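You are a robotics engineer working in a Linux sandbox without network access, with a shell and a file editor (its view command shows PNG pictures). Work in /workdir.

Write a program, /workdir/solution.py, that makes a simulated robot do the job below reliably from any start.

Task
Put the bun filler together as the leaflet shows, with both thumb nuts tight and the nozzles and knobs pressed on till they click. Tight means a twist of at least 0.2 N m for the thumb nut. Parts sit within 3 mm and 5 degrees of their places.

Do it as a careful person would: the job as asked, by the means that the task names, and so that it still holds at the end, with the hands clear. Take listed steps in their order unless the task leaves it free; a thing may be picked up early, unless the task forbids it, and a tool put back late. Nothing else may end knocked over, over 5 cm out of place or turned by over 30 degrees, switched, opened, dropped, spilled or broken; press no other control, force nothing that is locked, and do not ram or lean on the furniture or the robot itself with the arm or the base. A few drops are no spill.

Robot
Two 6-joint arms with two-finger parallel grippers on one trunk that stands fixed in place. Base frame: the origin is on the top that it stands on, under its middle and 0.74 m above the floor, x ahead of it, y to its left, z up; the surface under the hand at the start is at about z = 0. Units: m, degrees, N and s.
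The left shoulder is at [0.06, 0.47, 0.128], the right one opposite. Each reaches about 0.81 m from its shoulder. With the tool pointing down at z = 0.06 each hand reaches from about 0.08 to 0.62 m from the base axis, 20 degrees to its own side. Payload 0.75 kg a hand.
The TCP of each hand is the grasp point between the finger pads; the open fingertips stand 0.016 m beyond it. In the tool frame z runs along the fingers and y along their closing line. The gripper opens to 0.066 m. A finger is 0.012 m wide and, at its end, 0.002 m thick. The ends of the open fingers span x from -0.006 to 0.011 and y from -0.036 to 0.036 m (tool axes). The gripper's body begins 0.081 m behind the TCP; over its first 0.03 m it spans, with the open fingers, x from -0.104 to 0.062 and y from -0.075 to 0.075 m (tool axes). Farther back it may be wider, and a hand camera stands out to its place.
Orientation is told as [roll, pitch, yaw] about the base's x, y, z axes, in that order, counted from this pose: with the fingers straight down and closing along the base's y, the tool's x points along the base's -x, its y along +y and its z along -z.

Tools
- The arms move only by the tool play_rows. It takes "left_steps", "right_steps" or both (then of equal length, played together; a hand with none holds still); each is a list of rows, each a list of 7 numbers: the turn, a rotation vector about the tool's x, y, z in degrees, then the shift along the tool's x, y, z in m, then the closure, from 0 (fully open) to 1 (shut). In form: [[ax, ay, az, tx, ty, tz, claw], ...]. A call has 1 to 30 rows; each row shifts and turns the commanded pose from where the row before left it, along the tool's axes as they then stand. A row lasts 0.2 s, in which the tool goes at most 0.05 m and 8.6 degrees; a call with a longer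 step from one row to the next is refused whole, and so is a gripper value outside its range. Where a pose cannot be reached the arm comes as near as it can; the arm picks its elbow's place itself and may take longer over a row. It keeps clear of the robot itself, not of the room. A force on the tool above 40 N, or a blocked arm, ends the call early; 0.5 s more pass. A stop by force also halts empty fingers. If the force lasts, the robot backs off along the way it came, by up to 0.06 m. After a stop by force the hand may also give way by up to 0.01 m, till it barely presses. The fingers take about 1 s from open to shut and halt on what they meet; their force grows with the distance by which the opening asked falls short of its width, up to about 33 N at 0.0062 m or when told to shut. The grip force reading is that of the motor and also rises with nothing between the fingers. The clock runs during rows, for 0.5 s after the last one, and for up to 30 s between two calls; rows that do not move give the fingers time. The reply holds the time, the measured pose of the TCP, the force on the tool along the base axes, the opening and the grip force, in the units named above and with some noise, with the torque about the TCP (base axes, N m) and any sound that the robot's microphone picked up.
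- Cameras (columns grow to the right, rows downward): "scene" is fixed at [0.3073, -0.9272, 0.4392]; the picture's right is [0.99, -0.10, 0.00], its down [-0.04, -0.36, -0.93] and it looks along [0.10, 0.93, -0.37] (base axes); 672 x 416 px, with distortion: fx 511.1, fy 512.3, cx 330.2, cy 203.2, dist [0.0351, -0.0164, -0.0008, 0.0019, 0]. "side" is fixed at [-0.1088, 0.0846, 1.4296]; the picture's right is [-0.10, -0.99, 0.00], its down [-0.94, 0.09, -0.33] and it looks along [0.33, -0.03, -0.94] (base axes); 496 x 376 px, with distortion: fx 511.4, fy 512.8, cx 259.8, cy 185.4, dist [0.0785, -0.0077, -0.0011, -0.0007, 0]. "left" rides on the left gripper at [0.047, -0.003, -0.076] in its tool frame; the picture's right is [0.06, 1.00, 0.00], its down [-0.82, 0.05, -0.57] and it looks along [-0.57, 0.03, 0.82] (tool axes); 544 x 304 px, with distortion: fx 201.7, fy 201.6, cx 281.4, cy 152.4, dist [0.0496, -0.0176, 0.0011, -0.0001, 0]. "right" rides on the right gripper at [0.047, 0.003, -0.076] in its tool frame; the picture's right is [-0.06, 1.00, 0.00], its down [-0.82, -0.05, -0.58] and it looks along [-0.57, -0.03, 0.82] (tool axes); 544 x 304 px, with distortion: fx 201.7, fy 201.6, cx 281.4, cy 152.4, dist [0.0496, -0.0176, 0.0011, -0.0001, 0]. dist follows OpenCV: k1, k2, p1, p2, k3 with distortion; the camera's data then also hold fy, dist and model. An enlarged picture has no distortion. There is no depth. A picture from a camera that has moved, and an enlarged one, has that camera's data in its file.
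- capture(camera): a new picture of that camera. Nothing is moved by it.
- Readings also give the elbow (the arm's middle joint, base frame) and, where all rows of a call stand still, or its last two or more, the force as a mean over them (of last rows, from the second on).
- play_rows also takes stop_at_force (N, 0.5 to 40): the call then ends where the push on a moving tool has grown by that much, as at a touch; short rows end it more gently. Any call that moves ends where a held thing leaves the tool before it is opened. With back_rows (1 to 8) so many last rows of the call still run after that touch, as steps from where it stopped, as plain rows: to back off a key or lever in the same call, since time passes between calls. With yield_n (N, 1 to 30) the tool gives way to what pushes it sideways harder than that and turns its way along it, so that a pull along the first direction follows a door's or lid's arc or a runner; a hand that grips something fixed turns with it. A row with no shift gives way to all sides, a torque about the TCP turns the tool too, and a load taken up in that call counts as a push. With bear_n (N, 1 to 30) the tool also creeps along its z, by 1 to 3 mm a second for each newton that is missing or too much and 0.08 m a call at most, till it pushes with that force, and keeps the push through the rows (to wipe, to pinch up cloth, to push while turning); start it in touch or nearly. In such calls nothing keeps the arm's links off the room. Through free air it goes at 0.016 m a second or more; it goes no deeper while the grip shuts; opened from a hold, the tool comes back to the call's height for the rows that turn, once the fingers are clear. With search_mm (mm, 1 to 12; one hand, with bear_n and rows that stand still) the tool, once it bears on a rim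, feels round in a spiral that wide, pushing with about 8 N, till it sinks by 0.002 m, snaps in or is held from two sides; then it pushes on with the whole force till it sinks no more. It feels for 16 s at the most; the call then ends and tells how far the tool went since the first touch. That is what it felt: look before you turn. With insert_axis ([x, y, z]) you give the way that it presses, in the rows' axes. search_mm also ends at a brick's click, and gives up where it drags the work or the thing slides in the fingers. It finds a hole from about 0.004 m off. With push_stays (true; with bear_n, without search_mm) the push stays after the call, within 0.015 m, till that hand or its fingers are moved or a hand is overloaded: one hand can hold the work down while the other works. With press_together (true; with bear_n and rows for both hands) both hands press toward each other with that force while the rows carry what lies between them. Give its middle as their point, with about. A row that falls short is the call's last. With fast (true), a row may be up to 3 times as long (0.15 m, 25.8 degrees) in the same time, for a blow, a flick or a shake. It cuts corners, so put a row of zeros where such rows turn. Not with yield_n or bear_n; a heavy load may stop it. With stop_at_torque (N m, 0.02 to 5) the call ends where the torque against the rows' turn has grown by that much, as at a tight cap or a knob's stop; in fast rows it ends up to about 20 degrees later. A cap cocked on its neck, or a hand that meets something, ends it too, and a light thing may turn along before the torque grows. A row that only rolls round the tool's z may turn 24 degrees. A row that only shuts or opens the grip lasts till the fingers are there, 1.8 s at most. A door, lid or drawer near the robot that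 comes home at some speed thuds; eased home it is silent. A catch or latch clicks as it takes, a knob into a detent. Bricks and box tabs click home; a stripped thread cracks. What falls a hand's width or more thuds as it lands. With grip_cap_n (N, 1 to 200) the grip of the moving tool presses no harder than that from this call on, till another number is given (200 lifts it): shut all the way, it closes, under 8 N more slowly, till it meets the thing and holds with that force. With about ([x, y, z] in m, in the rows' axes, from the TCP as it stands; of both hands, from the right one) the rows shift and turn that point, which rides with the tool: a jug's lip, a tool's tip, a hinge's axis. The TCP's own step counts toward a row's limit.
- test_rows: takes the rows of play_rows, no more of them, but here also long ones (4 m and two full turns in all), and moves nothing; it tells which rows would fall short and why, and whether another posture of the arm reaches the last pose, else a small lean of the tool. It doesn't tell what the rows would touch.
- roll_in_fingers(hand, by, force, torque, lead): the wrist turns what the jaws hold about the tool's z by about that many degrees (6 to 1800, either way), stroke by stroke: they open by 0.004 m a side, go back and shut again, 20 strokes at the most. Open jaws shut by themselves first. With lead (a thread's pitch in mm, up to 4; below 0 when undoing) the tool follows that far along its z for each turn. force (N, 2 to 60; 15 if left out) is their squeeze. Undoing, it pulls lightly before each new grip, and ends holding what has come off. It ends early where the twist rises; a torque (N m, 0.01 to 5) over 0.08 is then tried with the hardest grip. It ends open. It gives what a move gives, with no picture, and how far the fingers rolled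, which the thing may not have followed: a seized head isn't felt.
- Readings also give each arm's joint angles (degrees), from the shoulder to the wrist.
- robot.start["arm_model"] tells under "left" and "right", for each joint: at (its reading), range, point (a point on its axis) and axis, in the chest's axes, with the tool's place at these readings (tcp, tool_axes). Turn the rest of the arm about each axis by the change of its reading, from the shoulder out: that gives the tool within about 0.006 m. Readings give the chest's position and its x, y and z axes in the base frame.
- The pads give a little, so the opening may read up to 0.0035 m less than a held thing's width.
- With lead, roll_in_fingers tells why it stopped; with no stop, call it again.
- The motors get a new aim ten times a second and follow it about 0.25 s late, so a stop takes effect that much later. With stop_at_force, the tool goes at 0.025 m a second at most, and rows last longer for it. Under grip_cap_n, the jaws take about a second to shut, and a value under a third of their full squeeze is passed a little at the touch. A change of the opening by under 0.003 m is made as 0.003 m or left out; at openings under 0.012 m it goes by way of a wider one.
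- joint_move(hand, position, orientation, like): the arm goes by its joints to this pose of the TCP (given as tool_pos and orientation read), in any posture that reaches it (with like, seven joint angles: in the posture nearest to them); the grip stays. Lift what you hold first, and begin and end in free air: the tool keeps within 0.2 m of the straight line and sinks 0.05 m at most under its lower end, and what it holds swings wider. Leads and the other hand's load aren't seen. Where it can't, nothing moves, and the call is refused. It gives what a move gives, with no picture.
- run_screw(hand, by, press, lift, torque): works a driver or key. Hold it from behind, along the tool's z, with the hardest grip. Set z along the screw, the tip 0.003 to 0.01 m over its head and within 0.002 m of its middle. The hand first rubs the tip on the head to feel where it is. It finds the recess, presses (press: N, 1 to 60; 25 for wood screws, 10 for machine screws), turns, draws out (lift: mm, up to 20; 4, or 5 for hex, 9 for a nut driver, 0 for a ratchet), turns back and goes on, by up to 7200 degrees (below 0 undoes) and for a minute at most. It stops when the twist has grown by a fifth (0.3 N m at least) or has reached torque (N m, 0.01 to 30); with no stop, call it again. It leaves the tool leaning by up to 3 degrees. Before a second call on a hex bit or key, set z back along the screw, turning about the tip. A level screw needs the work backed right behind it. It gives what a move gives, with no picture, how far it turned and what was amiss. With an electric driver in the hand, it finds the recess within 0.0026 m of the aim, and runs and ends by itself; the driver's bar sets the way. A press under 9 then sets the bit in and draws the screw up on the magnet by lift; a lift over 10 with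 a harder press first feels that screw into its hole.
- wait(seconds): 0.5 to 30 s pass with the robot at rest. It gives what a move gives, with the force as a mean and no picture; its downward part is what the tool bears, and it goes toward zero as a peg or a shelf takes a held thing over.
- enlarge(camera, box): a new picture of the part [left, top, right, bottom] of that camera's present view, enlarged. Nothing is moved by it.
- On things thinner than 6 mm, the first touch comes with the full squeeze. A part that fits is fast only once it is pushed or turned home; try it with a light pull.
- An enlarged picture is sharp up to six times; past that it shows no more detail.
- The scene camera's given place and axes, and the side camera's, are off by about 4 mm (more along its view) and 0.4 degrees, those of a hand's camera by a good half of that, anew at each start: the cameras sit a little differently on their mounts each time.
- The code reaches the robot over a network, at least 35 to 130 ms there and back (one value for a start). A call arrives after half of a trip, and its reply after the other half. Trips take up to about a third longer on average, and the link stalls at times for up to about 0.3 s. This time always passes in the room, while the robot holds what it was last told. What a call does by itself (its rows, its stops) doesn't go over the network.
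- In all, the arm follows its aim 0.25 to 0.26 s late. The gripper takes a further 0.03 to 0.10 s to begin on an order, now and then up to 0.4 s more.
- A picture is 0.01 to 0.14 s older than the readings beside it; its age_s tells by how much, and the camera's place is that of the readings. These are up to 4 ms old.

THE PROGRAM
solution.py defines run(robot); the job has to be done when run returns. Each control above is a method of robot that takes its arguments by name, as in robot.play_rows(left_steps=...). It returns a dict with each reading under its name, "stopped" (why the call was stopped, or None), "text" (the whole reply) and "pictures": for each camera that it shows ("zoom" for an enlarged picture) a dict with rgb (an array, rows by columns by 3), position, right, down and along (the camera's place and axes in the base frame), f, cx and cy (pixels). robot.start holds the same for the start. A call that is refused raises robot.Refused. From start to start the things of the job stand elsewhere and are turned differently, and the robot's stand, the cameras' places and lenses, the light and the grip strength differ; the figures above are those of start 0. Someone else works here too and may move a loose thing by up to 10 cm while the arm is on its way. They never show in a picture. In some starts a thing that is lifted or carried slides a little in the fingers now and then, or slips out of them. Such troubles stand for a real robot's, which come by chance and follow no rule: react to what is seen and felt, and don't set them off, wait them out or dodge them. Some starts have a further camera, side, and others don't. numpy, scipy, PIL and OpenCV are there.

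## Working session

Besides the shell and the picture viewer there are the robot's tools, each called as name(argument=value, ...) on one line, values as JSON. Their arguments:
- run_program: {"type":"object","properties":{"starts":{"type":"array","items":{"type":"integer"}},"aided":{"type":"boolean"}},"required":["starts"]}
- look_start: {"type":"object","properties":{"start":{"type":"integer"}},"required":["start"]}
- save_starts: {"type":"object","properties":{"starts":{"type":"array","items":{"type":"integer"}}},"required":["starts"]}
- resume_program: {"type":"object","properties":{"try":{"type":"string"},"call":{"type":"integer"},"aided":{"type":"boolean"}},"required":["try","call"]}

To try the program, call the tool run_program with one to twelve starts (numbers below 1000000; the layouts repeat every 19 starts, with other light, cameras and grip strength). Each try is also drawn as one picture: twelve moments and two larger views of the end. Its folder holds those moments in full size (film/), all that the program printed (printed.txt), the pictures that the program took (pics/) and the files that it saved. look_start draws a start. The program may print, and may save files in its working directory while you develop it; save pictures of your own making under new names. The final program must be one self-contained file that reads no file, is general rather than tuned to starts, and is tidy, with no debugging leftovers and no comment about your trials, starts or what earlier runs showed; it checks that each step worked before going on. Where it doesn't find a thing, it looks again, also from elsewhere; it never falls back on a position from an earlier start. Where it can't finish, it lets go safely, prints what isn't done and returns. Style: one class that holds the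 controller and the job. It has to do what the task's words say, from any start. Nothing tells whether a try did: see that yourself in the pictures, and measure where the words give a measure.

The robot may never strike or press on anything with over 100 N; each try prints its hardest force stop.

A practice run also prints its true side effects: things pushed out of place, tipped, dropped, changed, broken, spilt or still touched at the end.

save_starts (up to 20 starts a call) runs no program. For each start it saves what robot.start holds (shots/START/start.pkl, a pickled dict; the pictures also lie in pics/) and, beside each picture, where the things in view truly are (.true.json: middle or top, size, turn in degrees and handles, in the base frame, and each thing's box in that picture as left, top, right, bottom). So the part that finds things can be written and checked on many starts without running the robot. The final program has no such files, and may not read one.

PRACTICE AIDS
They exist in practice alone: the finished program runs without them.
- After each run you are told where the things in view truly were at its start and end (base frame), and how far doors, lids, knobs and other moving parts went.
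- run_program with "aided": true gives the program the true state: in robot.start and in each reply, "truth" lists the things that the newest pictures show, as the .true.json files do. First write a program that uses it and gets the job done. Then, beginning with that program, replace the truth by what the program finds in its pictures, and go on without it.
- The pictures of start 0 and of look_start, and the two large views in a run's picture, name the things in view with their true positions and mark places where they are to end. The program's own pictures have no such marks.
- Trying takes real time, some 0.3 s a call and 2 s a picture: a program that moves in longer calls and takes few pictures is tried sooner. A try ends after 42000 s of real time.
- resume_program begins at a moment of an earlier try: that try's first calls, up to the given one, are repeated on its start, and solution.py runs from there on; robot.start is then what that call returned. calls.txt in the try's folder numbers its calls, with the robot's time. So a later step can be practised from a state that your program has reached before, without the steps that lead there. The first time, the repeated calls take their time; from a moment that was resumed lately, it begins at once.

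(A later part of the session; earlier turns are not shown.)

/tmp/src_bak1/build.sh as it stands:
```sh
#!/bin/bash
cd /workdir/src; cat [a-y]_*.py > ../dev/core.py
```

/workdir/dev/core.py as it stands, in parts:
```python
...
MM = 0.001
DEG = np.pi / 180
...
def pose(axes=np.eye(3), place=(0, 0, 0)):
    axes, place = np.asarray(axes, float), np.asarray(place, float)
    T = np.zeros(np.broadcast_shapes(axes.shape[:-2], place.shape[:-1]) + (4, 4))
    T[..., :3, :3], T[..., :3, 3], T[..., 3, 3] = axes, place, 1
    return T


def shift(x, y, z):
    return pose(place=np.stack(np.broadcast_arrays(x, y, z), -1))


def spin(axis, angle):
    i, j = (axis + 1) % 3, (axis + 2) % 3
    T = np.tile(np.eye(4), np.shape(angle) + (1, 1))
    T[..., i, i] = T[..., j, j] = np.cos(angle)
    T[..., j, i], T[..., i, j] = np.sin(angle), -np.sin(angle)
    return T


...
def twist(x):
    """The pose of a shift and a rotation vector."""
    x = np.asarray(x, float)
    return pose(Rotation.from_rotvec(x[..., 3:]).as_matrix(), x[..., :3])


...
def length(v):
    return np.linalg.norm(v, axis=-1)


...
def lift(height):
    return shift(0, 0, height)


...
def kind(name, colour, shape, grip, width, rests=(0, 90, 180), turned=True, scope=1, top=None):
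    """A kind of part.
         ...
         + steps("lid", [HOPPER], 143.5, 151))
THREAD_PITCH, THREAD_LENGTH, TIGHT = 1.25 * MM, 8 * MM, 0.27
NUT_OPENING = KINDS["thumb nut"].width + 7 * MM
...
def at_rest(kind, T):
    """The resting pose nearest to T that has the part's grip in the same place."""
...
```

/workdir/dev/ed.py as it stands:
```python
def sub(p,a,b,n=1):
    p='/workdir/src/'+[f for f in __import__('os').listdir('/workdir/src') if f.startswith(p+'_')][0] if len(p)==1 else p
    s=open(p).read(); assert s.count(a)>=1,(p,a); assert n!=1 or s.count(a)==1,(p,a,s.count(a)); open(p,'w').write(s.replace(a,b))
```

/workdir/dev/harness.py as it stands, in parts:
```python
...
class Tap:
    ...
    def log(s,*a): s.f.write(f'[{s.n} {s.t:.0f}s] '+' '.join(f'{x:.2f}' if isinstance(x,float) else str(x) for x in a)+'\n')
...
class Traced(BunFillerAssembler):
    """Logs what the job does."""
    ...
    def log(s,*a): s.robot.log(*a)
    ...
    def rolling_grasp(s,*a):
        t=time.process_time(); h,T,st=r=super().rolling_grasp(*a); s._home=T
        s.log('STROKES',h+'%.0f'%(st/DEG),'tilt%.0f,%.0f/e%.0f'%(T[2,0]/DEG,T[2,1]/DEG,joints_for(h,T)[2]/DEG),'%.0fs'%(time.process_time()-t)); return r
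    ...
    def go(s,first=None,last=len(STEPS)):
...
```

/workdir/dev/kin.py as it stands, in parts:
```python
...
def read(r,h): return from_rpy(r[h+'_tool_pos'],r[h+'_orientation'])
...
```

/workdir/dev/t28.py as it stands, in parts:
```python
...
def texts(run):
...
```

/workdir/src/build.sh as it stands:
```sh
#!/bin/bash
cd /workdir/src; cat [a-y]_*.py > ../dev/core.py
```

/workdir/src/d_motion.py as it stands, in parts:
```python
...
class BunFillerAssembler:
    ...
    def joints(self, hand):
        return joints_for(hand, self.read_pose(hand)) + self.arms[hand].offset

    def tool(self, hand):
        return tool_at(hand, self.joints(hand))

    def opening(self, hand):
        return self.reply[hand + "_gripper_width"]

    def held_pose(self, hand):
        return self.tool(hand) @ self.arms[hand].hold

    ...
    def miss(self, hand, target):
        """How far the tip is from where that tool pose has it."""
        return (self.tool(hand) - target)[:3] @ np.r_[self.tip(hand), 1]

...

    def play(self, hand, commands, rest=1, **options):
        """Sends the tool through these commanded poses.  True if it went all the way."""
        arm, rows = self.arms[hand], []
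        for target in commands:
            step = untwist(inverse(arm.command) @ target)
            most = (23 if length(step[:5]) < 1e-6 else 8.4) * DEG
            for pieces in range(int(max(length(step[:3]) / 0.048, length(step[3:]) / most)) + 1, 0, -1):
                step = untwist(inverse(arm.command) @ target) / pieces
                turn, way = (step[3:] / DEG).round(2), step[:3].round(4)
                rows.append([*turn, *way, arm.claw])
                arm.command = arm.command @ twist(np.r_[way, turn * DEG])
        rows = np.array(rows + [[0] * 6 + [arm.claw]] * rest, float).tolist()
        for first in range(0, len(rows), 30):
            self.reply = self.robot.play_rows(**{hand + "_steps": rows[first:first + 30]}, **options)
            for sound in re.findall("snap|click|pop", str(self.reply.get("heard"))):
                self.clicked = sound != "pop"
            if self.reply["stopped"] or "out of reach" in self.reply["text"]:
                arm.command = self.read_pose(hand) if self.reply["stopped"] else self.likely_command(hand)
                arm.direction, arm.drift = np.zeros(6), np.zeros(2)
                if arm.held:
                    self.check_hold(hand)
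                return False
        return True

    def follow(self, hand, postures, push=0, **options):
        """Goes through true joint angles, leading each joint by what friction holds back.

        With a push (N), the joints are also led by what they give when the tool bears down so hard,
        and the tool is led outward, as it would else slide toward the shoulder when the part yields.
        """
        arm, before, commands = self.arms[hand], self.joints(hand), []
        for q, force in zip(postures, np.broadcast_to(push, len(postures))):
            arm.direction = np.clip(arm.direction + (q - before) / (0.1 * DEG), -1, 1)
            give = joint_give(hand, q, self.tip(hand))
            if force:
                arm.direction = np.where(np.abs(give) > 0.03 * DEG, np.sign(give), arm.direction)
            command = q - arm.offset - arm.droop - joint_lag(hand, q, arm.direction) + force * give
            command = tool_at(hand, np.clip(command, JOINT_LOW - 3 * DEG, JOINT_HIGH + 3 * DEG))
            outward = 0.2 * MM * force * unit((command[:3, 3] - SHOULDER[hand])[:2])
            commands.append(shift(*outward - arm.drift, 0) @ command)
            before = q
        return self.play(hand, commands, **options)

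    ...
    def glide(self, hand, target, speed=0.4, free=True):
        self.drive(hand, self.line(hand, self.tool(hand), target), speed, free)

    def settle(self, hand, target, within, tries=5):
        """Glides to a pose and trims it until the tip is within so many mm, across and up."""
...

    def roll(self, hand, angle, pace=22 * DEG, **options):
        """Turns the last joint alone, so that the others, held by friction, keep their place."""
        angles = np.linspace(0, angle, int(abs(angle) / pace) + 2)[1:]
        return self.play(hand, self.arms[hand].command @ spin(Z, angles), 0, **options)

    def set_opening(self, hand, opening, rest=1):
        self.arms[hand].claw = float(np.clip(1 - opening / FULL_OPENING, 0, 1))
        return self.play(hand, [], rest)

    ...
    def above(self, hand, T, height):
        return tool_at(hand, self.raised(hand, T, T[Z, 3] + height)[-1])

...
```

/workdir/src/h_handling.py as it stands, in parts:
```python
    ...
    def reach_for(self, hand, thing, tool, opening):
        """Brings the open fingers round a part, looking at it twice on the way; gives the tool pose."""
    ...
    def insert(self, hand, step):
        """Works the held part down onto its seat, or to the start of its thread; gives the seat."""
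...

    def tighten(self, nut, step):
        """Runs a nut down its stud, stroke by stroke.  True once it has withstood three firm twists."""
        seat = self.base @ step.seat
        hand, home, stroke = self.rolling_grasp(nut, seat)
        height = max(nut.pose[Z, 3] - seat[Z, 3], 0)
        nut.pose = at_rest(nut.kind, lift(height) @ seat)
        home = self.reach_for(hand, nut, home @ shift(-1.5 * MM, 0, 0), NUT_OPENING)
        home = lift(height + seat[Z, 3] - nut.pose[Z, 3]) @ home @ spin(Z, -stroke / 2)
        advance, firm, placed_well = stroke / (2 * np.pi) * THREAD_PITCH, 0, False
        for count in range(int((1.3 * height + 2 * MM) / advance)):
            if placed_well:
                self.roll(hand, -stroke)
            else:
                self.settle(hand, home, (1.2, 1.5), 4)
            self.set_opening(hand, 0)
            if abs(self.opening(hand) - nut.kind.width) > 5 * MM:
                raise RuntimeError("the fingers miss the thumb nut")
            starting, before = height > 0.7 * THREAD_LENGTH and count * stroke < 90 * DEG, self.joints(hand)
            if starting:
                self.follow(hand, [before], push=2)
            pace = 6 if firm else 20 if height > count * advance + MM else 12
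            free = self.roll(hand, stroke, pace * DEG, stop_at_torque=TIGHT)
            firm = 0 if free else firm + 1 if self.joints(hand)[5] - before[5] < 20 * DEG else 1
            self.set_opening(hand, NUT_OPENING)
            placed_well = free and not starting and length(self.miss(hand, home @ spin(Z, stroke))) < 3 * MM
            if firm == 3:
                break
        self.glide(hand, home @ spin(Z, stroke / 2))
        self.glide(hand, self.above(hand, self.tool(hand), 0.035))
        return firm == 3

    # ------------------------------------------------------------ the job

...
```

```bash
cd /workdir; ./lg 036 | grep -v "measure_\|placement " | cut -c1-200
```

```text
[374 524s] STEP 7 thumb nut
[374 524s] PLAN thumb nut [275. -211. -1.] right 30/30 cost 9.8 to seat 0s
[374 524s] PLAN thumb nut [406. -456. -1.] right 30/30 cost 9.8 to seat 0s
[377 528s] locate seek q0.68 e209 [0.9 1. 0.6 -0.3 0.1 0.]
[378 530s] settle True 1 [-0.1 0.6 0.9]
[379 530s] locate seek q0.68 e208 [0.4 -0.4 0.2 -0.5 0.1 0.]
[380 532s] settle True 1 [-0.3 0.5 0.8]
[383 534s] hold [3.4 -0.3 13.] axis [-30.9 -0.2] w 26.40
[383 534s] checkpoint pre7
[386 539s] hold [3.2 -0.3 13.3] axis [-32. -0.5] w 26.40
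[389 543s] settle True 3 [-0.8 -0.5 -0.1]
[391 546s] SINK True [-1.7 0.2 7.1] F [5.4, 5.2, 6.8]
[397 552s] PLACED thumb nut [0.3 0.1 8.2 -0.4 -1.2 -0.] clicked False truth thumb nut [-0. 1. 8.] tilt 0
[397 552s] STROKES left32 tilt0,-6/e38 1s
[401 563s] locate seek q0.54 e196 [-0.4 0.5 -0.1 0.1 -0.1 -0.]
[402 565s] settle True 1 [0.9 -0.2 1.1]
[403 565s] locate seek q0.54 e197 [-0.1 0.2 0.8 -0. 0.1 -0.]
[406 568s] settle True 3 [0.1 0. -0.7]
[408 571s] settle True 2 [-0.5 -0.5 1.]
[411 575s] turn 1 32 [0.5 2.2 0.5] F [2.6, 0.6, 5.6] T -0.07 27.00
[413 579s] settle True 1 [-0.2 0.3 0.4]
[421 590s] settle False 4 [-1.5 0.5 -4.8]
[429 601s] settle False 4 [-1.1 -0.5 -0.4]
[435 607s] turn 5 31 [0.4 1.5 0.7] F [-9.9, 13.7, -0.2] T -0.02 27.00
[440 615s] settle False 4 [0.3 -0.5 2.]
[454 628s] turn 9 31 [0.5 2.2 1.3] F [11.1, -11.1, 9.6] T -0.06 26.70
[470 644s] turn 13 31 [0.6 2.4 -0.6] F [11.0, -12.2, 8.5] T -0.06 26.70
[486 659s] turn 17 31 [1. 4.2 -2.8] F [12.6, -11.2, 7.4] T -0.10 26.40
[489 665s] settle True 2 [0.2 0.3 -1.]
[500 678s] settle True 4 [-0.8 -0.1 1.3]
[506 684s] turn 21 31 [0.7 2.4 -1.3] F [-8.6, 11.4, 0.7] T -0.03 26.40
[511 691s] settle True 4 [0.2 0. -0.9]
[522 704s] settle False 4 [0.4 -0.2 1.5]
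[528 710s] turn 25 32 [0.6 3.3 5.8] F [5.4, -3.0, -1.2] T -0.07 27.00
[532 717s] settle True 3 [-0.4 0.3 0.9]
[537 724s] settle True 2 [0.2 0.4 -0.8]
[547 734s] turn 29 31 [0.5 3.3 0.1] F [-1.4, 5.6, -9.1] T -0.08 26.70
[562 751s] settle True 2 [-0.9 -0.8 -0.2]
[564 753s] turn 33 31 [0.5 2.4 -0.3] F [4.1, -4.8, 4.5] T -0.04 26.70
[573 764s] settle False 4 [-0.8 0.3 -2.1]
[583 774s] turn 37 31 [-0.2 0.6 0.8] F [-10.4, 10.9, -0.7] T -0.03 26.70
[598 793s] settle True 2 [0.9 0.1 -0.2]
[600 794s] turn 41 31 [0.2 1.7 0.2] F [-1.3, 3.8, -6.7] T -0.06 27.00
[605 802s] settle False 4 [-0.3 1. -4.1]
[610 809s] settle True 2 [0.5 -0.5 1.4]
[618 820s] settle True 1 [-0.2 -0.2 0.2]
[620 822s] turn 45 32 [0.5 2.3 0.] F [-4.1, 6.2, 1.0] T -0.04 27.60
[636 838s] turn 49 32 [-0.1 0.8 1.4] F [-4.6, 5.9, -0.1] T -0.05 26.70
[640 844s] settle True 3 [0.3 0.8 0.6]
[654 857s] turn 53 31 [-0.4 0.1 1.] F [8.0, -10.8, 12.0] T -0.05 26.70
[662 867s] settle True 3 [0.3 -0.6 0.8]
[667 875s] settle True 2 [-0.5 -0.1 -0.8]
[673 880s] turn 57 31 [0.9 3.6 -5.9] F [0.5, 2.6, -0.6] T -0.12 26.40
[675 885s] settle True 1 [0.2 -0.5 1.1]
[684 896s] settle True 2 [-0.7 -0.5 1.1]
[690 902s] turn 61 32 [0.5 2.7 0.8] F [-0.9, 1.3, 2.8] T -0.09 27.00
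[706 919s] turn 65 31 [0.1 1.6 1.6] F [6.8, -6.6, 11.2] T -0.02 27.00
[722 936s] turn 69 32 [0.5 2.1 -1.8] F [-4.9, 7.1, 0.7] T -0.03 27.30
[730 945s] STOP stopped in row 3 (left hand): the torque grew by the amount asked; the commanded pose is now the measured one
[730 945s] turn 71 20 [-0.1 1.1 -2.7] F [-5.9, 8.4, -3.3] T 0.43 26.70
[733 950s] PRINT Setback: the left hand does not get to its place
[736 954s] STEP 7 thumb nut
[740 959s] PLACED thumb nut [-0.3 -0.2 1. -0.7 -0.3 -0.] clicked False truth thumb nut [0. 1. 0.] tilt 0
[740 959s] STROKES left32 tilt0,-6/e38 1s
[743 965s] locate seek q0.55 e196 [0.1 0.3 -0.1 0.1 -0. -0.]
[744 967s] settle True 1 [0.4 -0.2 2.1]
[745 967s] locate seek q0.55 e197 [0.4 0.3 0.2 -0. -0.1 -0.]
[747 969s] settle True 2 [0.1 0.3 -0.5]
[748 972s] settle True 1 [-0. -0.1 -0.7]
[750 973s] STOP stopped in row 2 (left hand): the torque grew by the amount asked; the commanded pose is now the measured one
[750 973s] turn 1 4 [-0. 2.4 -0.4] F [2.4, -4.3, 2.8] T 0.07 27.00
[753 977s] settle True 2 [0.8 0.8 -1.]
[755 980s] STOP stopped in row 5 (left hand): the torque grew by the amount asked; the commanded pose is now the measured one
[755 980s] turn 2 19 [0.6 2.9 -0.7] F [1.9, -0.3, 1.3] T 0.26 27.00
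[760 987s] settle True 4 [-0.2 -0.6 -0.4]
[762 990s] STOP stopped in row 5 (left hand): the torque grew by the amount asked; the commanded pose is now the measured one
[762 990s] turn 3 19 [0.6 1.1 0.1] F [-1.9, 2.6, 0.1] T 0.39 26.70
[765 993s] SCREWED True 3
[769 998s] PLACED thumb nut [-0.3 -0.3 1. -0.8 -0.3 -0.] clicked False truth thumb nut [1. 1. 0.] tilt 0
[769 998s] checkpoint 7
[769 998s] STEP 8 thumb nut
[769 998s] PLAN thumb nut [406. -456. -1.] right 5/5 cost 2.1 to seat 0s
[773 1006s] locate seek q0.59 e197 [0.6 -0.1 0.8 0.1 -0.2 0.]
[774 1008s] settle True 1 [0.2 1.1 0.]
[775 1008s] locate seek q0.57 e197 [0.3 -0.1 0.1 0.1 -0.2 0.]
[776 1010s] settle True 1 [0.1 -0.1 0.3]
[779 1012s] hold [3.7 -0.4 11.6] axis [-8. -0.2] w 26.00
[779 1012s] checkpoint pre8
[782 1016s] hold [4.7 -0.3 14.] axis [-6.7 -0.1] w 26.00
[783 1018s] settle True 1 [-1. -0.6 -0.1]
[785 1020s] SINK True [-0.9 0.3 6.4] F [1.4, 2.3, 6.6]
[791 1027s] PLACED thumb nut [-0.3 -0.3 7.6 -0.4 -0.6 0.] clicked False truth thumb nut [2. 2. 8.] tilt 0
[791 1027s] STROKES right120 tilt0,-0/e65 0s
[794 1031s] locate seek q0.53 e197 [0.8 0.7 0.6 -0. -0.1 -0.]
[795 1033s] settle True 1 [1.1 -1.2 0.]
[796 1033s] locate seek q0.60 e197 [0.3 -0.1 0.8 0. 0.1 -0.]
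[797 1035s] settle True 1 [-0.4 0.3 0.2]
[800 1042s] settle True 3 [0.8 0. 0.9]
[803 1046s] turn 1 119 [1.8 0.9 -0.3] F [2.2, 0.6, 8.9] T -0.00 26.00
[809 1060s] settle True 5 [-0.6 0.1 1.2]
[817 1076s] STOP stopped in row 25 (right hand): the arm was blocked (hand on something outside); the commanded pose is now the
[817 1076s] PRINT Setback: the right arm has met something on its way
[820 1079s] STEP 8 thumb nut
[824 1083s] PLACED thumb nut [-0.5 -0.3 6.2 -0.8 -0.5 -0.] clicked False truth thumb nut [2. 2. 6.] tilt 0
[824 1083s] STROKES right120 tilt0,-0/e65 0s
[827 1088s] locate seek q0.54 e197 [1. 1. 0.9 0. -0.1 0.]
[828 1090s] settle True 1 [1. 1.1 2.5]
[829 1090s] locate seek q0.58 e197 [0.1 -0.2 0.8 0. -0.1 -0.]
[831 1092s] settle True 2 [-0.1 0.1 0.1]
[833 1098s] settle True 2 [-0.4 -0.3 0.3]
[836 1102s] turn 1 119 [1.2 1.1 -0.3] F [-1.8, -2.3, 6.7] T -0.09 26.40
[841 1115s] settle True 4 [-0.4 -0. 1.]
[857 1143s] settle False 5 [0.1 0.6 1.6]
[859 1146s] turn 5 119 [2.1 0.9 0.9] F [-15.4, -12.3, -0.6] T -0.06 26.00
[870 1168s] settle True 2 [0.2 -0.1 -0.]
[876 1177s] turn 9 119 [1. 1.5 0.8] F [-2.7, -2.7, -4.7] T -0.04 26.00
[884 1194s] settle True 3 [0.2 -0.3 -1.1]
[894 1209s] turn 13 119 [1.8 1. 3.1] F [2.6, 3.5, 0.7] T -0.07 26.00
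[899 1222s] settle True 4 [-0.5 -0.6 -0.4]
[909 1237s] STOP stopped in row 3 (right hand): the torque grew by the amount asked; the commanded pose is now the measured one
[909 1237s] turn 16 8 [1.3 0.5 1.4] F [0.3, 0.1, 1.1] T 0.28 26.40
[912 1240s] settle True 2 [0.1 0.6 1.1]
[914 1243s] STOP stopped in row 3 (right hand): the torque grew by the amount asked; the commanded pose is now the measured one
[914 1243s] turn 17 10 [1.1 3. 0.6] F [-1.1, -0.5, -0.4] T 0.24 26.00
[916 1245s] settle True 1 [0.4 0.2 1.5]
[918 1248s] STOP stopped in row 3 (right hand): the torque grew by the amount asked; the commanded pose is now the measured one
[918 1248s] turn 18 10 [1.3 1.7 1.6] F [-1.9, -1.2, -0.7] T 0.19 26.00
[921 1255s] SCREWED True 18
[925 1259s] PLACED thumb nut [-0.2 -0.2 0.3 -0.3 -0.2 -0.] clicked False truth thumb nut [1. 2. 0.] tilt 0
[925 1259s] checkpoint 8
[925 1259s] DONE 9
[930 1266s] checkpoint end
```

```bash
cd /workdir; cat > tx <<'E'
#!/bin/bash
# tx RUN START FROM TO HAND : compact readings
d=$(ls -d /workdir/runs/$1_start$2 | head -1)
awk -v a=$3 -v b=$4 -v h=$5 '/^--- /{n=$2; p=(n>=a&&n<=b); if(p){s=$0; sub(/play_rows /,"",s); gsub(/['"'"'{}]|_steps/,"",s); printf "\n%s",s}; next} p&&$0~"^"h"_(tool_pos|force|torque|gripper_width|gripper_force|joint angles)"{s=$0; sub(/^[a-z]*_/,"",s); sub(/^[a-z_ ]*: /,"",s); gsub(/ /,"",s); printf " %s",s} p&&/^stopped|^heard|out of reach/{printf " !%s",substr($0,1,70)} END{print ""}' $d/texts.txt
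E
chmod +x tx; ./tx 036 12 803 818 right; ./tx 036 12 905 921 right; ./tx 036 12 726 733 left;  ./tx 036 12 748 765 left; for r in runs/0*/texts.txt; do echo $r $(grep -h "gripper_force" $r | awk '{print $2}' | sort -n | tail -5 | head -1); done | tail -22
```

```text
--- 803 right: 7, stop_at_torque: 0.27 [0.4547,-0.1279,0.0779] [2.2,0.6,8.9] [0.31,-0.09,0.0] 0.026 33.0 [41.3,36.6,0.0,64.2,-1.0,78.9,61.4]
--- 804 right: 1 [0.4546,-0.1279,0.078] [-1.1,-1.1,-0.1] [0.0,-0.1,-0.02] 0.0347 0.0 [41.3,36.5,0.0,64.2,-0.9,78.9,61.6]
--- 805 right: 30 [0.4544,-0.1293,0.0735] [-3.3,-3.9,0.4] [-0.03,-0.1,0.01] 0.035 0.0 [41.2,36.9,0.0,64.5,-1.1,78.8,-23.9]
--- 806 right: 14 [0.4552,-0.1282,0.0748] [-5.1,-3.9,-1.2] [0.03,-0.14,0.01] 0.035 0.1 [41.2,36.9,0.0,64.2,-1.0,78.8,-58.0]
--- 807 right: 2 [0.4564,-0.1265,0.0812] [7.8,5.8,-1.7] [-0.09,0.02,0.01] 0.035 0.1 [41.3,36.2,0.0,64.2,-1.0,78.5,-58.1]
--- 808 right: 2 [0.4543,-0.1269,0.0799] [0.8,0.6,3.3] [-0.1,0.14,-0.02] 0.035 0.2 [41.4,36.3,0.0,64.2,-1.0,78.9,-58.1]
--- 809 right: 2 [0.4545,-0.1271,0.0794] [1.6,1.4,3.7] [-0.14,0.16,0.01] 0.035 0.0 [41.4,36.4,0.0,64.2,-1.0,78.8,-57.8]
--- 810 right: 1 [0.4537,-0.1271,0.0789] [0.6,0.5,7.4] [-0.05,0.07,-0.04] 0.026 32.8 [41.4,36.4,0.0,64.3,-0.9,78.9,-57.8]
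--- 811 right: 7, stop_at_torque: 0.27 [0.4547,-0.1279,0.0787] [-7.7,-8.0,0.6] [0.4,-0.2,0.06] 0.026 33.2 [41.3,36.5,0.0,64.2,-1.0,79.0,61.6]
--- 812 right: 1 [0.4544,-0.1282,0.0773] [-5.7,-6.6,2.6] [0.33,-0.16,0.0] 0.0347 0.1 [41.3,36.6,0.0,64.2,-1.0,79.1,62.3]
--- 813 right: 6 [0.4538,-0.1279,0.0755] [-5.9,-5.0,0.4] [-0.15,0.04,-0.01] 0.035 0.0 [41.4,37.0,0.0,63.9,-1.1,79.4,-57.1]
--- 814 right: 1 [0.4539,-0.1277,0.0755] [-5.2,-5.1,1.5] [0.09,-0.14,-0.01] 0.026 33.4 [41.4,37.0,0.0,63.9,-1.0,79.3,-57.5]
--- 815 right: 7, stop_at_torque: 0.27 [0.4538,-0.1276,0.0751] [3.5,2.7,5.2] [0.03,0.1,0.07] 0.026 33.1 [41.4,37.0,0.0,63.9,-0.9,79.3,61.6]
--- 816 right: 1 [0.4539,-0.1293,0.0752] [-3.3,-5.1,1.3] [0.29,-0.19,0.16] 0.0344 0.1 [41.2,37.0,0.0,63.9,-0.9,79.6,61.7]
--- 817 right: 30 [0.458,-0.1289,0.0758] [-4.9,-4.0,-0.9] [-0.15,0.08,0.01] 0.035 0.0 [40.6,36.9,0.0,64.1,-0.1,78.6,6.1] !stopped in row 25 (right hand): the arm was blocked (hand on something
--- 818 left: 1 [0.4581,-0.1287,0.0759] [-4.4,-3.3,-0.2] [-0.18,0.11,0.05] 0.035 0.1 [40.6,36.9,0.0,64.0,-0.1,78.6,6.5]

--- 905 right: 10, stop_at_torque: 0.27 [0.4539,-0.1276,0.0796] [-6.1,-5.2,-0.1] [-0.01,0.24,0.22] 0.026 33.1 [41.3,36.7,0.0,63.6,-0.9,79.8,61.0]
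--- 906 right: 1 [0.4559,-0.1268,0.0796] [-0.7,-0.9,0.9] [-0.07,0.18,0.02] 0.0347 0.1 [41.3,36.7,0.0,63.6,-1.0,79.3,62.0]
--- 907 right: 6 [0.4568,-0.1275,0.08] [-1.2,-0.6,-0.8] [0.01,-0.02,-0.01] 0.035 0.1 [41.2,36.7,0.0,63.5,-1.1,79.3,-57.2]
--- 908 right: 1 [0.4543,-0.1279,0.0799] [-6.2,-4.7,0.0] [0.02,-0.19,0.01] 0.026 33.2 [41.3,36.7,0.0,63.5,-0.9,79.9,-58.0]
--- 909 right: 10, stop_at_torque: 0.27 [0.4542,-0.1285,0.0796] [0.3,0.1,1.1] [-0.19,0.03,-0.28] 0.0264 32.8 [41.3,36.7,0.0,63.5,-1.0,80.0,-49.9] !stopped in row 3 (right hand): the torque grew by the amount asked; th
--- 910 right: 1 [0.4545,-0.1288,0.0796] [1.7,0.9,1.1] [-0.1,0.2,-0.02] 0.035 0.0 [41.3,36.7,0.0,63.5,-1.1,79.9,-51.4]
--- 911 right: 5 [0.4555,-0.1276,0.0819] [6.1,5.2,-2.1] [0.01,0.0,-0.04] 0.035 0.0 [41.3,36.2,0.0,64.0,-1.1,79.0,-59.3]
--- 912 right: 3 [0.455,-0.1267,0.0793] [-1.4,-1.0,2.1] [-0.01,-0.01,0.01] 0.035 0.0 [41.4,36.3,0.0,64.5,-1.1,78.4,-58.9]
--- 913 right: 1 [0.454,-0.1269,0.0786] [-7.7,-7.2,2.3] [0.28,-0.27,-0.01] 0.0264 33.3 [41.4,36.3,0.0,64.4,-1.0,78.7,-58.9]
--- 914 right: 20, stop_at_torque: 0.27 [0.4539,-0.1261,0.0788] [-1.1,-0.5,-0.4] [0.0,-0.08,-0.24] 0.026 32.9 [41.5,36.3,0.0,64.4,-1.0,78.5,-48.9] !stopped in row 3 (right hand): the torque grew by the amount asked; th
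--- 915 right: 1 [0.4543,-0.1262,0.0784] [2.2,2.9,0.8] [-0.05,-0.06,0.02] 0.035 0.0 [41.5,36.3,0.0,64.5,-1.1,78.4,-49.8]
--- 916 right: 6 [0.4554,-0.127,0.0797] [-10.7,-9.2,-2.5] [0.09,-0.14,0.0] 0.035 0.0 [41.3,36.7,0.0,63.5,-1.0,79.4,-58.5]
--- 917 right: 1 [0.4542,-0.1271,0.0799] [-10.2,-7.7,3.1] [0.15,-0.3,-0.06] 0.0264 33.0 [41.3,36.8,0.0,63.5,-0.8,79.8,-58.8]
--- 918 right: 20, stop_at_torque: 0.27 [0.4543,-0.1273,0.0798] [-1.9,-1.2,-0.7] [-0.14,-0.08,-0.19] 0.026 32.9 [41.3,36.8,0.0,63.5,-0.7,79.8,-49.3] !stopped in row 3 (right hand): the torque grew by the amount asked; th
--- 919 right: 1 [0.4546,-0.1276,0.0798] [0.6,0.2,1.7] [-0.06,0.19,-0.04] 0.035 0.1 [41.3,36.8,0.0,63.5,-0.9,79.8,-50.0]
--- 920 right: 21 [0.4548,-0.1281,0.0795] [-1.4,-1.5,-4.5] [0.22,-0.11,0.03] 0.035 0.0 [41.3,36.2,0.0,64.4,-1.1,78.8,1.1]
--- 921 right: 5 [0.4552,-0.1275,0.1141] [-0.8,-0.1,-5.0] [0.15,-0.17,-0.01] 0.035 0.1 [41.3,35.2,0.0,59.6,-1.1,84.6,0.7]

--- 726 left: 3, stop_at_torque: 0.27 [0.4547,0.0416,0.0766] [1.3,0.0,1.4] [0.03,0.35,0.29] 0.0273 33.0 [49.2,50.5,0.0,39.1,-5.5,86.7,124.5]
--- 727 left: 1 [0.4544,0.0417,0.077] [-9.5,11.9,-2.5] [-0.17,-0.12,-0.02] 0.0344 0.1 [49.2,50.5,0.0,38.9,-5.5,87.0,123.2]
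--- 728 left: 2 [0.454,0.0413,0.0771] [-3.9,5.3,0.5] [-0.04,0.01,-0.05] 0.0344 0.1 [49.3,50.5,0.0,38.9,-5.5,87.0,154.8]
--- 729 left: 1 [0.4537,0.0412,0.0769] [9.5,-10.4,10.5] [0.04,0.63,-0.03] 0.0273 32.7 [49.3,50.5,0.0,39.1,-5.6,86.8,155.1]
--- 730 left: 3, stop_at_torque: 0.27 [0.4544,0.0403,0.0764] [-5.9,8.4,-3.3] [0.08,0.1,-0.42] 0.0267 32.3 [49.2,50.5,0.0,39.2,-5.2,86.4,134.7] !stopped in row 3 (left hand): the torque grew by the amount asked; the
--- 731 left: 1 [0.4544,0.0404,0.0764] [-0.6,-0.1,-0.3] [-0.17,-0.03,-0.02] 0.0347 0.1 [49.2,50.5,0.0,39.1,-5.3,86.5,134.9]
--- 732 left: 10 [0.455,0.0416,0.0921] [10.7,-10.4,-0.3] [-0.18,-0.05,-0.04] 0.0347 0.3 [49.3,48.6,0.0,39.7,-5.9,86.4,156.7]
--- 733 left: 3 [0.4533,0.0414,0.0902] [-10.4,13.5,-3.5] [-0.15,-0.05,0.0] 0.0347 0.1 [49.4,48.6,0.0,40.1,-5.6,86.3,156.4]

--- 748 left: 9 [0.4541,0.0412,0.0784] [9.0,-10.1,0.5] [0.04,0.11,0.03] 0.0347 0.0 [49.3,50.1,0.0,39.5,-5.6,86.4,154.9]
--- 749 left: 1 [0.4538,0.0411,0.0786] [-5.4,7.4,-6.6] [-0.19,0.05,-0.06] 0.0273 33.1 [49.3,50.1,0.0,39.5,-5.5,86.5,154.9]
--- 750 left: 2, stop_at_torque: 0.27 [0.4538,0.0416,0.0787] [2.4,-4.3,2.8] [-0.1,0.12,-0.08] 0.027 33.2 [49.3,50.1,0.0,39.5,-5.5,86.6,151.1] !stopped in row 2 (left hand): the torque grew by the amount asked; the
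--- 751 left: 1 [0.4538,0.0417,0.0786] [1.4,-1.9,0.7] [-0.07,0.06,0.03] 0.035 0.1 [49.3,50.1,0.0,39.5,-5.5,86.6,151.4]
--- 752 left: 4 [0.4545,0.0418,0.0752] [7.8,-9.8,-1.6] [-0.15,-0.15,-0.05] 0.035 0.0 [49.3,50.1,0.0,40.2,-5.6,85.8,155.9]
--- 753 left: 2 [0.4548,0.0421,0.0781] [-0.2,1.1,-4.4] [-0.05,-0.16,0.02] 0.035 0.1 [49.3,50.0,0.0,39.7,-5.9,86.3,155.6]
--- 754 left: 1 [0.4537,0.0414,0.0784] [-0.6,1.3,-1.8] [-0.12,0.12,-0.03] 0.0273 33.2 [49.4,50.0,0.0,39.7,-5.7,86.4,155.6]
--- 755 left: 6, stop_at_torque: 0.27 [0.4544,0.0421,0.0784] [1.9,-0.3,1.3] [0.2,0.31,-0.24] 0.027 32.9 [49.2,50.0,0.0,39.7,-5.4,86.4,137.1] !stopped in row 5 (left hand): the torque grew by the amount asked; the
--- 756 left: 1 [0.4547,0.0416,0.0779] [-1.3,0.8,-0.3] [-0.03,-0.1,-0.02] 0.035 0.1 [49.2,50.0,0.0,39.8,-5.4,86.2,138.2]
--- 757 left: 9 [0.4557,0.0422,0.0814] [-4.7,5.3,-1.1] [-0.06,0.02,0.0] 0.035 0.2 [49.3,50.0,0.0,39.2,-5.9,86.7,156.3]
--- 758 left: 3 [0.4528,0.0413,0.0766] [-0.5,-0.2,1.9] [0.15,0.15,0.04] 0.035 0.1 [49.4,50.4,0.0,39.2,-5.6,86.8,156.1]
--- 759 left: 2 [0.4533,0.0401,0.0781] [5.9,-7.9,-1.5] [0.0,-0.02,-0.01] 0.035 0.0 [49.5,50.2,0.0,39.4,-5.6,86.5,155.5]
--- 760 left: 2 [0.4539,0.0407,0.0787] [8.3,-10.4,-0.4] [0.09,0.03,0.03] 0.035 0.0 [49.4,50.2,0.0,39.4,-5.6,86.5,155.3]
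--- 761 left: 1 [0.454,0.0407,0.0788] [13.1,-17.3,1.0] [0.14,0.29,0.04] 0.0276 32.9 [49.4,49.9,0.0,39.8,-5.5,86.1,155.2]
--- 762 left: 6, stop_at_torque: 0.27 [0.4543,0.0404,0.0792] [-1.9,2.6,0.1] [0.24,0.36,-0.37] 0.0267 33.2 [49.3,49.9,0.0,39.8,-5.3,86.0,136.0] !stopped in row 5 (left hand): the torque grew by the amount asked; the
--- 763 left: 1 [0.4538,0.0406,0.0792] [-3.9,4.0,-2.0] [-0.11,-0.18,-0.02] 0.0347 0.0 [49.3,49.9,0.0,39.8,-5.3,86.1,137.4]
--- 764 left: 3 [0.4546,0.0414,0.0812] [-11.6,13.6,-3.3] [-0.17,-0.09,-0.03] 0.0347 0.1 [49.3,49.9,0.0,39.4,-5.6,86.6,141.0]
--- 765 left: 5 [0.4487,0.0488,0.1161] [7.5,-8.7,-1.9] [-0.15,-0.05,-0.05] 0.0347 0.1 [49.3,46.8,0.0,38.6,-5.8,90.5,141.7]
runs/016_start0/texts.txt 0.2
runs/017_start0/texts.txt 33.4
runs/018_start0/texts.txt 33.2
runs/019_start0/texts.txt 33.5
runs/020_start0/texts.txt 32.5
runs/021_start0/texts.txt 33.2
runs/022_start0/texts.txt 33.3
runs/023_start0/texts.txt 33.7
runs/024_start0/texts.txt
runs/025_start0/texts.txt 0.1
runs/026_start0/texts.txt 0.1
runs/027_start0/texts.txt 0.1
runs/028_start0/texts.txt 0.1
runs/029_start0/texts.txt 33.7
runs/029_start1/texts.txt 33.6
runs/030_start1/texts.txt 33.4
runs/031_start1/texts.txt 33.5
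runs/032_start1/texts.txt 33.4
runs/033_start1/texts.txt 33.6
runs/034_start12/texts.txt 33.7
runs/035_start12/texts.txt 33.2
runs/036_start12/texts.txt 33.6
```

```bash
cd /workdir; PYTHONPATH=dev python - <<'E'
from ed import sub
def cut(f,a,b,new):
    p='/workdir/src/'+f; s=open(p).read(); i=s.index(a); j=len(s) if b is None else s.index(b,i); open(p,'w').write(s[:i]+new+s[j:])
cut('h_handling.py','    def tighten','    # ------------------------------------------------------------ the job','''    def tighten(self, nut, step):
        """Runs a nut down its stud, stroke by stroke.  True once it has twice withstood a firm twist.

        The pads slip on a tight nut.  No stroke is cut short by a torque stop, since after one the
        wrist swings back and would undo the nut.
        """
        seat = self.base @ step.seat
        hand, home, stroke = self.rolling_grasp(nut, seat)
        height, firm = max(nut.pose[Z, 3] - seat[Z, 3], 0), 0
        nut.pose = at_rest(nut.kind, lift(height) @ seat)
        home = self.reach_for(hand, nut, home @ shift(-1.5 * MM, 0, 0), NUT_OPENING)
        home = lift(height + seat[Z, 3] - nut.pose[Z, 3]) @ home @ spin(Z, -stroke / 2)
        for count in range(int((1.3 * height + 2 * MM) / THREAD_PITCH * 2 * np.pi / stroke)):
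            self.roll(hand, -stroke if count else -stroke / 2)
            if length(self.miss(hand, home) * (1, 1, 0.7)) > 3 * MM:
                self.settle(hand, home, (1.5, 2.5), 4)
            self.set_opening(hand, 0)
            if abs(self.opening(hand) - nut.kind.width) > 5 * MM:
                raise RuntimeError("the fingers miss the thumb nut")
            if height > 0.7 * THREAD_LENGTH and count * stroke < 90 * DEG:
                self.follow(hand, [self.joints(hand)], push=2)
            self.roll(hand, stroke)
            loaded = self.wrist_torque(hand)
            self.set_opening(hand, NUT_OPENING)
            firm += self.wrist_torque(hand) - loaded > TIGHT
            if firm == 2:
                break
        self.roll(hand, -stroke / 2)
        self.glide(hand, self.above(hand, self.tool(hand), 0.035))
        return firm == 2

''')
sub('b','8 * MM, 0.27','8 * MM, 0.22')
cut('d_motion.py','    def roll(','    def set_opening','''    def roll(self, hand, angle):
        """Turns the last joint alone, so that the others, held by friction, keep their place."""
        if not self.play(hand, [self.arms[hand].command @ spin(Z, angle)], 0):
            raise RuntimeError(f"the {hand} hand cannot turn freely")

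''')
sub('d','''    def held_pose(''','''    def wrist_torque(self, hand):
        return self.tool(hand)[:3, Z] @ self.reply[hand + "_torque"]

    def held_pose(''')
sub('d','def play(self, hand, commands, rest=1, **options):','def play(self, hand, commands, rest=1):')
sub('d','rows[first:first + 30]}, **options)','rows[first:first + 30]})')
sub('d','def follow(self, hand, postures, push=0, **options):','def follow(self, hand, postures, push=0, rest=1):')
sub('d','return self.play(hand, commands, **options)','return self.play(hand, commands, rest)')
cut('../dev/harness.py','    def roll(s','    def tighten(s','''    def wrist_torque(s,hand):
        t=super().wrist_torque(hand); q=s.joints(hand)[5]
        if s.opening(hand)<.031: s._w=t,q,(((s.tool(hand)-s._home)@lift(.012))[:3,3]/MM).round(1)
        else:
            s._k+=1
            if s._k%6==1 or t-s._w[0]>.1: s.log('   turn',s._k,s._w[2],'twist',float(t-s._w[0]),'windup',float((q-s._w[1])/DEG))
        return t
''')
E
grep -n "options" src/d_motion.py; grep -n "def play" -A8 dev/harness.py; bash src/build.sh
cat > solution.py <<'E'
import sys; sys.path.insert(0,'/workdir/dev')
from harness import *
def run(robot): Traced(Tap(robot)).go()
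E
python -c "
import sys; sys.path.insert(0,'dev'); import harness; print('ok')"; sed -n 55,85p src/d_motion.py
```

```text
ok

    # ------------------------------------------------------------ moving

    def play(self, hand, commands, rest=1):
        """Sends the tool through these commanded poses.  True if it went all the way."""
        arm, rows = self.arms[hand], []
        for target in commands:
            step = untwist(inverse(arm.command) @ target)
            most = (23 if length(step[:5]) < 1e-6 else 8.4) * DEG
            for pieces in range(int(max(length(step[:3]) / 0.048, length(step[3:]) / most)) + 1, 0, -1):
                step = untwist(inverse(arm.command) @ target) / pieces
                turn, way = (step[3:] / DEG).round(2), step[:3].round(4)
                rows.append([*turn, *way, arm.claw])
                arm.command = arm.command @ twist(np.r_[way, turn * DEG])
        rows = np.array(rows + [[0] * 6 + [arm.claw]] * rest, float).tolist()
        for first in range(0, len(rows), 30):
            self.reply = self.robot.play_rows(**{hand + "_steps": rows[first:first + 30]})
            for sound in re.findall("snap|click|pop", str(self.reply.get("heard"))):
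                self.clicked = sound != "pop"
            if self.reply["stopped"] or "out of reach" in self.reply["text"]:
                arm.command = self.read_pose(hand) if self.reply["stopped"] else self.likely_command(hand)
                arm.direction, arm.drift = np.zeros(6), np.zeros(2)
                if arm.held:
                    self.check_hold(hand)
                return False
        return True

    def follow(self, hand, postures, push=0, rest=1):
        """Goes through true joint angles, leading each joint by what friction holds back.

        With a push (N), the joints are also led by what they give when the tool bears down so hard,
```

run_program(starts=[2], aided=true)

```text
start 2: the program ran to its end; ended at 1256 s after 785 calls; force stops 0; side effects: none; picture: runs/037_start2/film.png
truly, at the start (base frame, m): filler base middle [0.444, -0.091, 0.076], turned 84.0 degrees; inlet valve middle [0.361, 0.19, 0.011], turned -115.0 degrees; outlet valve middle [0.227, -0.109, 0.011], turned -44.0 degrees; pump barrel middle [0.322, -0.034, 0.035], turned 90.0 degrees; piston middle [0.378, -0.299, 0.044], turned -159.0 degrees; rod guide middle [0.153, -0.201, 0.008], turned 134.0 degrees; inlet valve middle [0.316, -0.152, 0.011], turned -35.0 degrees; outlet valve middle [0.433, -0.369, 0.011], turned -27.0 degrees; pump barrel middle [0.14, 0.161, 0.035], turned 97.0 degrees; piston middle [0.267, -0.182, 0.044], turned 15.0 degrees; rod guide middle [0.552, -0.323, 0.008], turned 123.0 degrees; clamp plate middle [0.225, 0.343, 0.005], turned -46.0 degrees; push bar middle [0.436, 0.22, 0.007], turned 98.0 degrees; hopper lid middle [0.558, 0.269, 0.018], turned -29.0 degrees; thumb nut middle [0.285,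 -0.393, 0.011], turned -58.0 degrees; nozzle middle [0.122, -0.311, 0.018], turned -147.0 degrees
truly, at the end (base frame, m): filler base middle [0.444, -0.091, 0.076], turned 84.0 degrees; inlet valve middle [0.435, -0.002, 0.047], turned -120.0 degrees; outlet valve middle [0.491, -0.007, 0.049], turned -19.0 degrees; pump barrel middle [0.43, -0.057, 0.071], turned 85.0 degrees; piston middle [0.378, -0.299, 0.044], turned -159.0 degrees; rod guide middle [0.153, -0.201, 0.008], turned 134.0 degrees; inlet valve middle [0.43, -0.055, 0.047], turned -100.0 degrees; outlet valve middle [0.485, -0.062, 0.047], turned -2.0 degrees; pump barrel middle [0.436, -0.002, 0.071], turned 122.0 degrees; piston middle [0.267, -0.182, 0.044], turned 15.0 degrees; rod guide middle [0.552, -0.323, 0.008], turned 123.0 degrees; clamp plate middle [0.225, 0.343, 0.005], turned -46.0 degrees; push bar middle [0.436, 0.22, 0.007], turned 98.0 degrees; hopper lid middle [0.558, 0.269, 0.018], turned -29.0 degrees; thumb nut middle [0.285, -0.393, 0.011], turned -58.0 degrees; nozzle middle [0.122, -0.311, 0.018], turned -147.0 degrees
Setback: no clamp plate is to be seen
Setback: no clamp plate is to be seen
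Setback: the clamp plate is not where it was
Setback: no clamp plate is to be seen
Setback: no clamp plate is to be seen
Setback: the clamp plate is not where it was
Setback: no clamp plate is to be seen
FAILED 6
```

```bash
cd /workdir; ./sm 037 2 | cut -c1-420; ./lg 037 2 | grep "turn " | cut -c1-120
```

```text
[70 110s] base [444.6 -83.45 0. 0. 0. 84.88] leaflet [558.25 -80.53 0. 0. 0. 1.67]
 267s] MISSING ['clamp plate']
267s 0 inlet: <0s> press(16,False) =[0. 0.1 0.7 0. 0.9 -0.]  [1. -6. 0.] tilt 2
310s 1 inlet: <left 15/15 5.4> press(16,False) =[-0.4 0.1 -0.5 -0.5 -0.3 -0.]  [-0. -7. 0.] tilt 0
349s 2 outlet: <right 15/15 5.3> press(16,False) =[0.1 0.3 -0.5 0.5 0.2 0.]  [-1. -9. 0.] tilt 3
388s 3 outlet: <left 25/25 7.5> press(16,False) =[0.1 -0.4 1.2 -0.9 0.4 0.]  [1. -7. 2.] tilt 1
430s 4 barrel: <right 15/15 2.8> press(6,False) =[-0.8 -0.8 -1.4 -0.2 -0.2 -0.]  [0. -9. 0.] tilt 0
462s 5 barrel: <left 20/20 3.8> press(6,False) =[-0.1 -0. -1. -0.2 0.1 0.]  [2. -8. 0.] tilt 0
497s 6 clamp: 609s] MISSING ['clamp plate'] !!Setback: no clamp plate is to be seen
611s 6 clamp: 726s] MISSING ['clamp plate'] !!Setback: no clamp plate is to be seen
728s 6 clamp: 813s] MISSING [] <0s> !!Setback: the clamp plate is not where it was
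822s 6 clamp: 927s] MISSING ['clamp plate'] !!Setback: no clamp plate is to be seen
928s 6 clamp: 1038s] MISSING ['clamp plate'] !!Setback: no clamp plate is to be seen
1040s 6 clamp: 1137s] MISSING [] !!Setback: the clamp plate is not where it was
1146s 6 clamp: 1250s] MISSING ['clamp plate'] !!Setback: no clamp plate is to be seen
[781 1250s] FAILED 6
```

```bash
cd /workdir; ./lg 037 2 | grep -v "measure_\|settle\|placement" | sed -n 1,45p | cut -c1-160; ./lg 037 2 | grep -A4 "MISSING \[\]" | cut -c1-200; ls runs/037_start2/dbg | grep "wide\|_id" | head -70 | tr '\n' ' '; cat mont.py
```

```text
[70 110s] base [444.6 -83.45 0. 0. 0. 84.88] leaflet [558.25 -80.53 0. 0. 0. 1.67]
[70 110s] checkpoint bearings
[79 115s] SPOT right [102. -8. 297.] 11s 6 looks ['thumb nut', 'inlet valve', 'nozzle', 'outlet valve', 'barrel', 'barrel']
[88 134s] SPOT left [364. 118. 300.] 10s 5 looks ['lid', 'inlet valve', 'push bar']
[99 151s] SPOT right [230. -272. 300.] 11s 7 looks ['rod guide', 'thumb nut', 'rod guide', 'outlet valve', 'piston', 'nozzle']
[104 167s] SPOT left [231. 381. 299.] 6s 1 looks []
[110 176s] SPOT right [361. -399. 299.] 6s 3 looks ['knob', 'knob', 'piston']
[113 188s] SPOT right [366. -142. 300.] 0s 0 looks []
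[117 195s] SPOT left [362. 380. 299.] 0s 0 looks []
[120 200s] SPOT left [103. 254. 299.] 0s 0 looks []
[123 204s] SPOT left [468. 221. 279.] 0s 0 looks []
[127 210s] SPOT right [102. -272. 299.] 0s 0 looks []
[130 215s] SPOT right [492. -267. 298.] 0s 0 looks []
[134 222s] SPOT left [553. 305. 276.] 0s 0 looks []
[137 227s] SPOT left [102. 123. 300.] 0s 0 looks []
[141 234s] SPOT right [362. -398. 299.] 0s 0 looks []
[145 242s] SPOT left [364. 377. 299.] 0s 0 looks []
[149 252s] SPOT right [498. -140. 298.] 0s 0 looks []
[152 257s] SPOT right [108. -139. 298.] 0s 0 looks []
[156 267s] SPOT left [523. 352. 279.] 0s 0 looks []
[156 267s] MISSING ['clamp plate']
[156 267s] thing thumb nut [111. 18. 9.] [0. 0. 1.] 
[156 267s] thing inlet valve [318. -148. 10.] [0. 0. 1.] truth inlet valve [-2. -4. 1.] tilt 0
[156 267s] thing nozzle [126. -313. 16.] [-0.84 -0.55 0.] truth nozzle [-4. 2. 2.] tilt 90
[156 267s] thing outlet valve [228. -106. 10.] [0. 0. 1.] truth outlet valve [-1. -3. 1.] tilt 0
[156 267s] thing barrel [136. 160. 33.] [0. 0. 1.] truth pump barrel [4. 1. 2.] tilt 0
[156 267s] thing barrel [322. -29. 31.] [0. 0. 1.] truth pump barrel [-0. -5. 4.] tilt 0
[156 267s] thing lid [553. 279. 17.] [0. 0. 1.] truth hopper lid [5. -10. 1.] tilt 0
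[156 267s] thing inlet valve [356. 198. 10.] [0. 0. 1.] truth inlet valve [5. -8. 1.] tilt 0
[156 267s] thing push bar [431. 228. 6.] [0. 0. 1.] truth push bar [5. -8. 1.] tilt 0
[156 267s] thing rod guide [558. -316. 7.] [0. 0. 1.] truth rod guide [-6. -7. 1.] tilt 0
[156 267s] thing thumb nut [290. -389. 12.] [0. 0. 1.] truth thumb nut [-5. -4. -1.] tilt 0
[156 267s] thing rod guide [155. -199. 7.] [0. 0. 1.] truth rod guide [-2. -2. 1.] tilt 0
[156 267s] thing outlet valve [438. -363. 11.] [0. 0. 1.] truth outlet valve [-5. -6. 0.] tilt 0
[156 267s] thing piston [383. -294. 43.] [0. 0. 1.] truth piston [-5. -5. 1.] tilt 0
[156 267s] thing nozzle [327. -299. 17.] [0.05 1. 0.] 
[156 267s] thing knob [698. -313. 9.] [0. 0. 1.] 
[156 267s] thing knob [512. -426. 9.] [0. 0. 1.] 
[156 267s] thing piston [268. -174. 44.] [0. 0. 1.] truth piston [-1. -8. -0.] tilt 0
[156 267s] checkpoint search
[156 267s] STEP 0 inlet valve
[156 267s] PLAN inlet valve [318. -148. -1.] right 5/5 cost 5.3 to seat 0s
[156 267s] PLAN inlet valve [356. 198. -1.] left 5/5 cost 6.3 to [205. -25. 0.] 0s
[160 278s] locate seek q0.61 e135 [0.1 0.4 2. 0.1 0.2 -0.]
[162 280s] locate seek q0.54 e134 [-0.1 0.3 0.2 0.4 0.2 0.]
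[509 813s] MISSING []
[509 813s] PLAN clamp plate [258. 309. -0.] left 5/5 cost 6.6 to [205. 50. 0.] 0s
[512 819s] locate seek q0.30 e287 [0.8 1.4 0.4 -0.1 -0. -0.1]
[512 819s] PRINT Setback: the clamp plate is not where it was
[515 822s] STEP 6 clamp plate
--
[709 1137s] MISSING []
[709 1137s] PLAN clamp plate [258. 309. -0.] left 5/5 cost 6.6 to [205. 50. 0.] 0s
[712 1142s] locate seek q0.29 e284 [0.2 1.6 0.4 -0. -0. -0.1]
[712 1142s] PRINT Setback: the clamp plate is not where it was
[715 1146s] STEP 6 clamp plate
0074_id.jpg 0075_id.jpg 0076_id.jpg 0077_id.jpg 0078_id.jpg 0079_id.jpg 0079_wide.jpg 0084_id.jpg 0085_id.jpg 0086_id.jpg 0087_id.jpg 0088_id.jpg 0088_wide.jpg 0093_id.jpg 0094_id.jpg 0095_id.jpg 0096_id.jpg 0097_id.jpg 0098_id.jpg 0099_id.jpg 0099_wide.jpg 0104_id.jpg 0104_wide.jpg 0108_id.jpg 0109_id.jpg 0110_id.jpg 0110_wide.jpg 0113_wide.jpg 0117_wide.jpg 0120_wide.jpg 0123_wide.jpg 0127_wide.jpg 0130_wide.jpg 0134_wide.jpg 0137_wide.jpg 0141_wide.jpg 0145_wide.jpg 0149_wide.jpg 0152_wide.jpg 0156_wide.jpg 0326_wide.jpg 0329_wide.jpg 0333_wide.jpg 0337_wide.jpg 0341_wide.jpg 0344_wide.jpg 0348_wide.jpg 0352_wide.jpg 0356_wide.jpg 0360_wide.jpg 0364_wide.jpg 0367_wide.jpg 0370_wide.jpg 0374_wide.jpg 0378_wide.jpg 0382_wide.jpg 0386_wide.jpg 0389_wide.jpg 0394_wide.jpg 0397_wide.jpg 0401_wide.jpg 0405_id.jpg 0405_wide.jpg 0409_wide.jpg 0413_wide.jpg 0417_wide.jpg 0420_wide.jpg 0424_wide.jpg 0428_wide.jpg 0432_wide.jpg import sys, cv2, numpy as np
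def mont(files, out, cols=2, scale=1.0):
    ims=[cv2.imread(f) if isinstance(f,str) else f for f in files]
    ims=[cv2.resize(i,None,fx=scale,fy=scale,interpolation=cv2.INTER_CUBIC if scale>1 else cv2.INTER_AREA) for i in ims]
    h=max(i.shape[0] for i in ims); w=max(i.shape[1] for i in ims)
    rows=(len(ims)+cols-1)//cols
    M=np.zeros((rows*h,cols*w,3),np.uint8)
    for k,i in enumerate(ims):
        M[(k//cols)*h:(k//cols)*h+i.shape[0],(k%cols)*w:(k%cols)*w+i.shape[1]]=i
    cv2.imwrite(out,M)
if __name__=='__main__':
    mont(sys.argv[4:],sys.argv[1],int(sys.argv[2]),float(sys.argv[3]))
```

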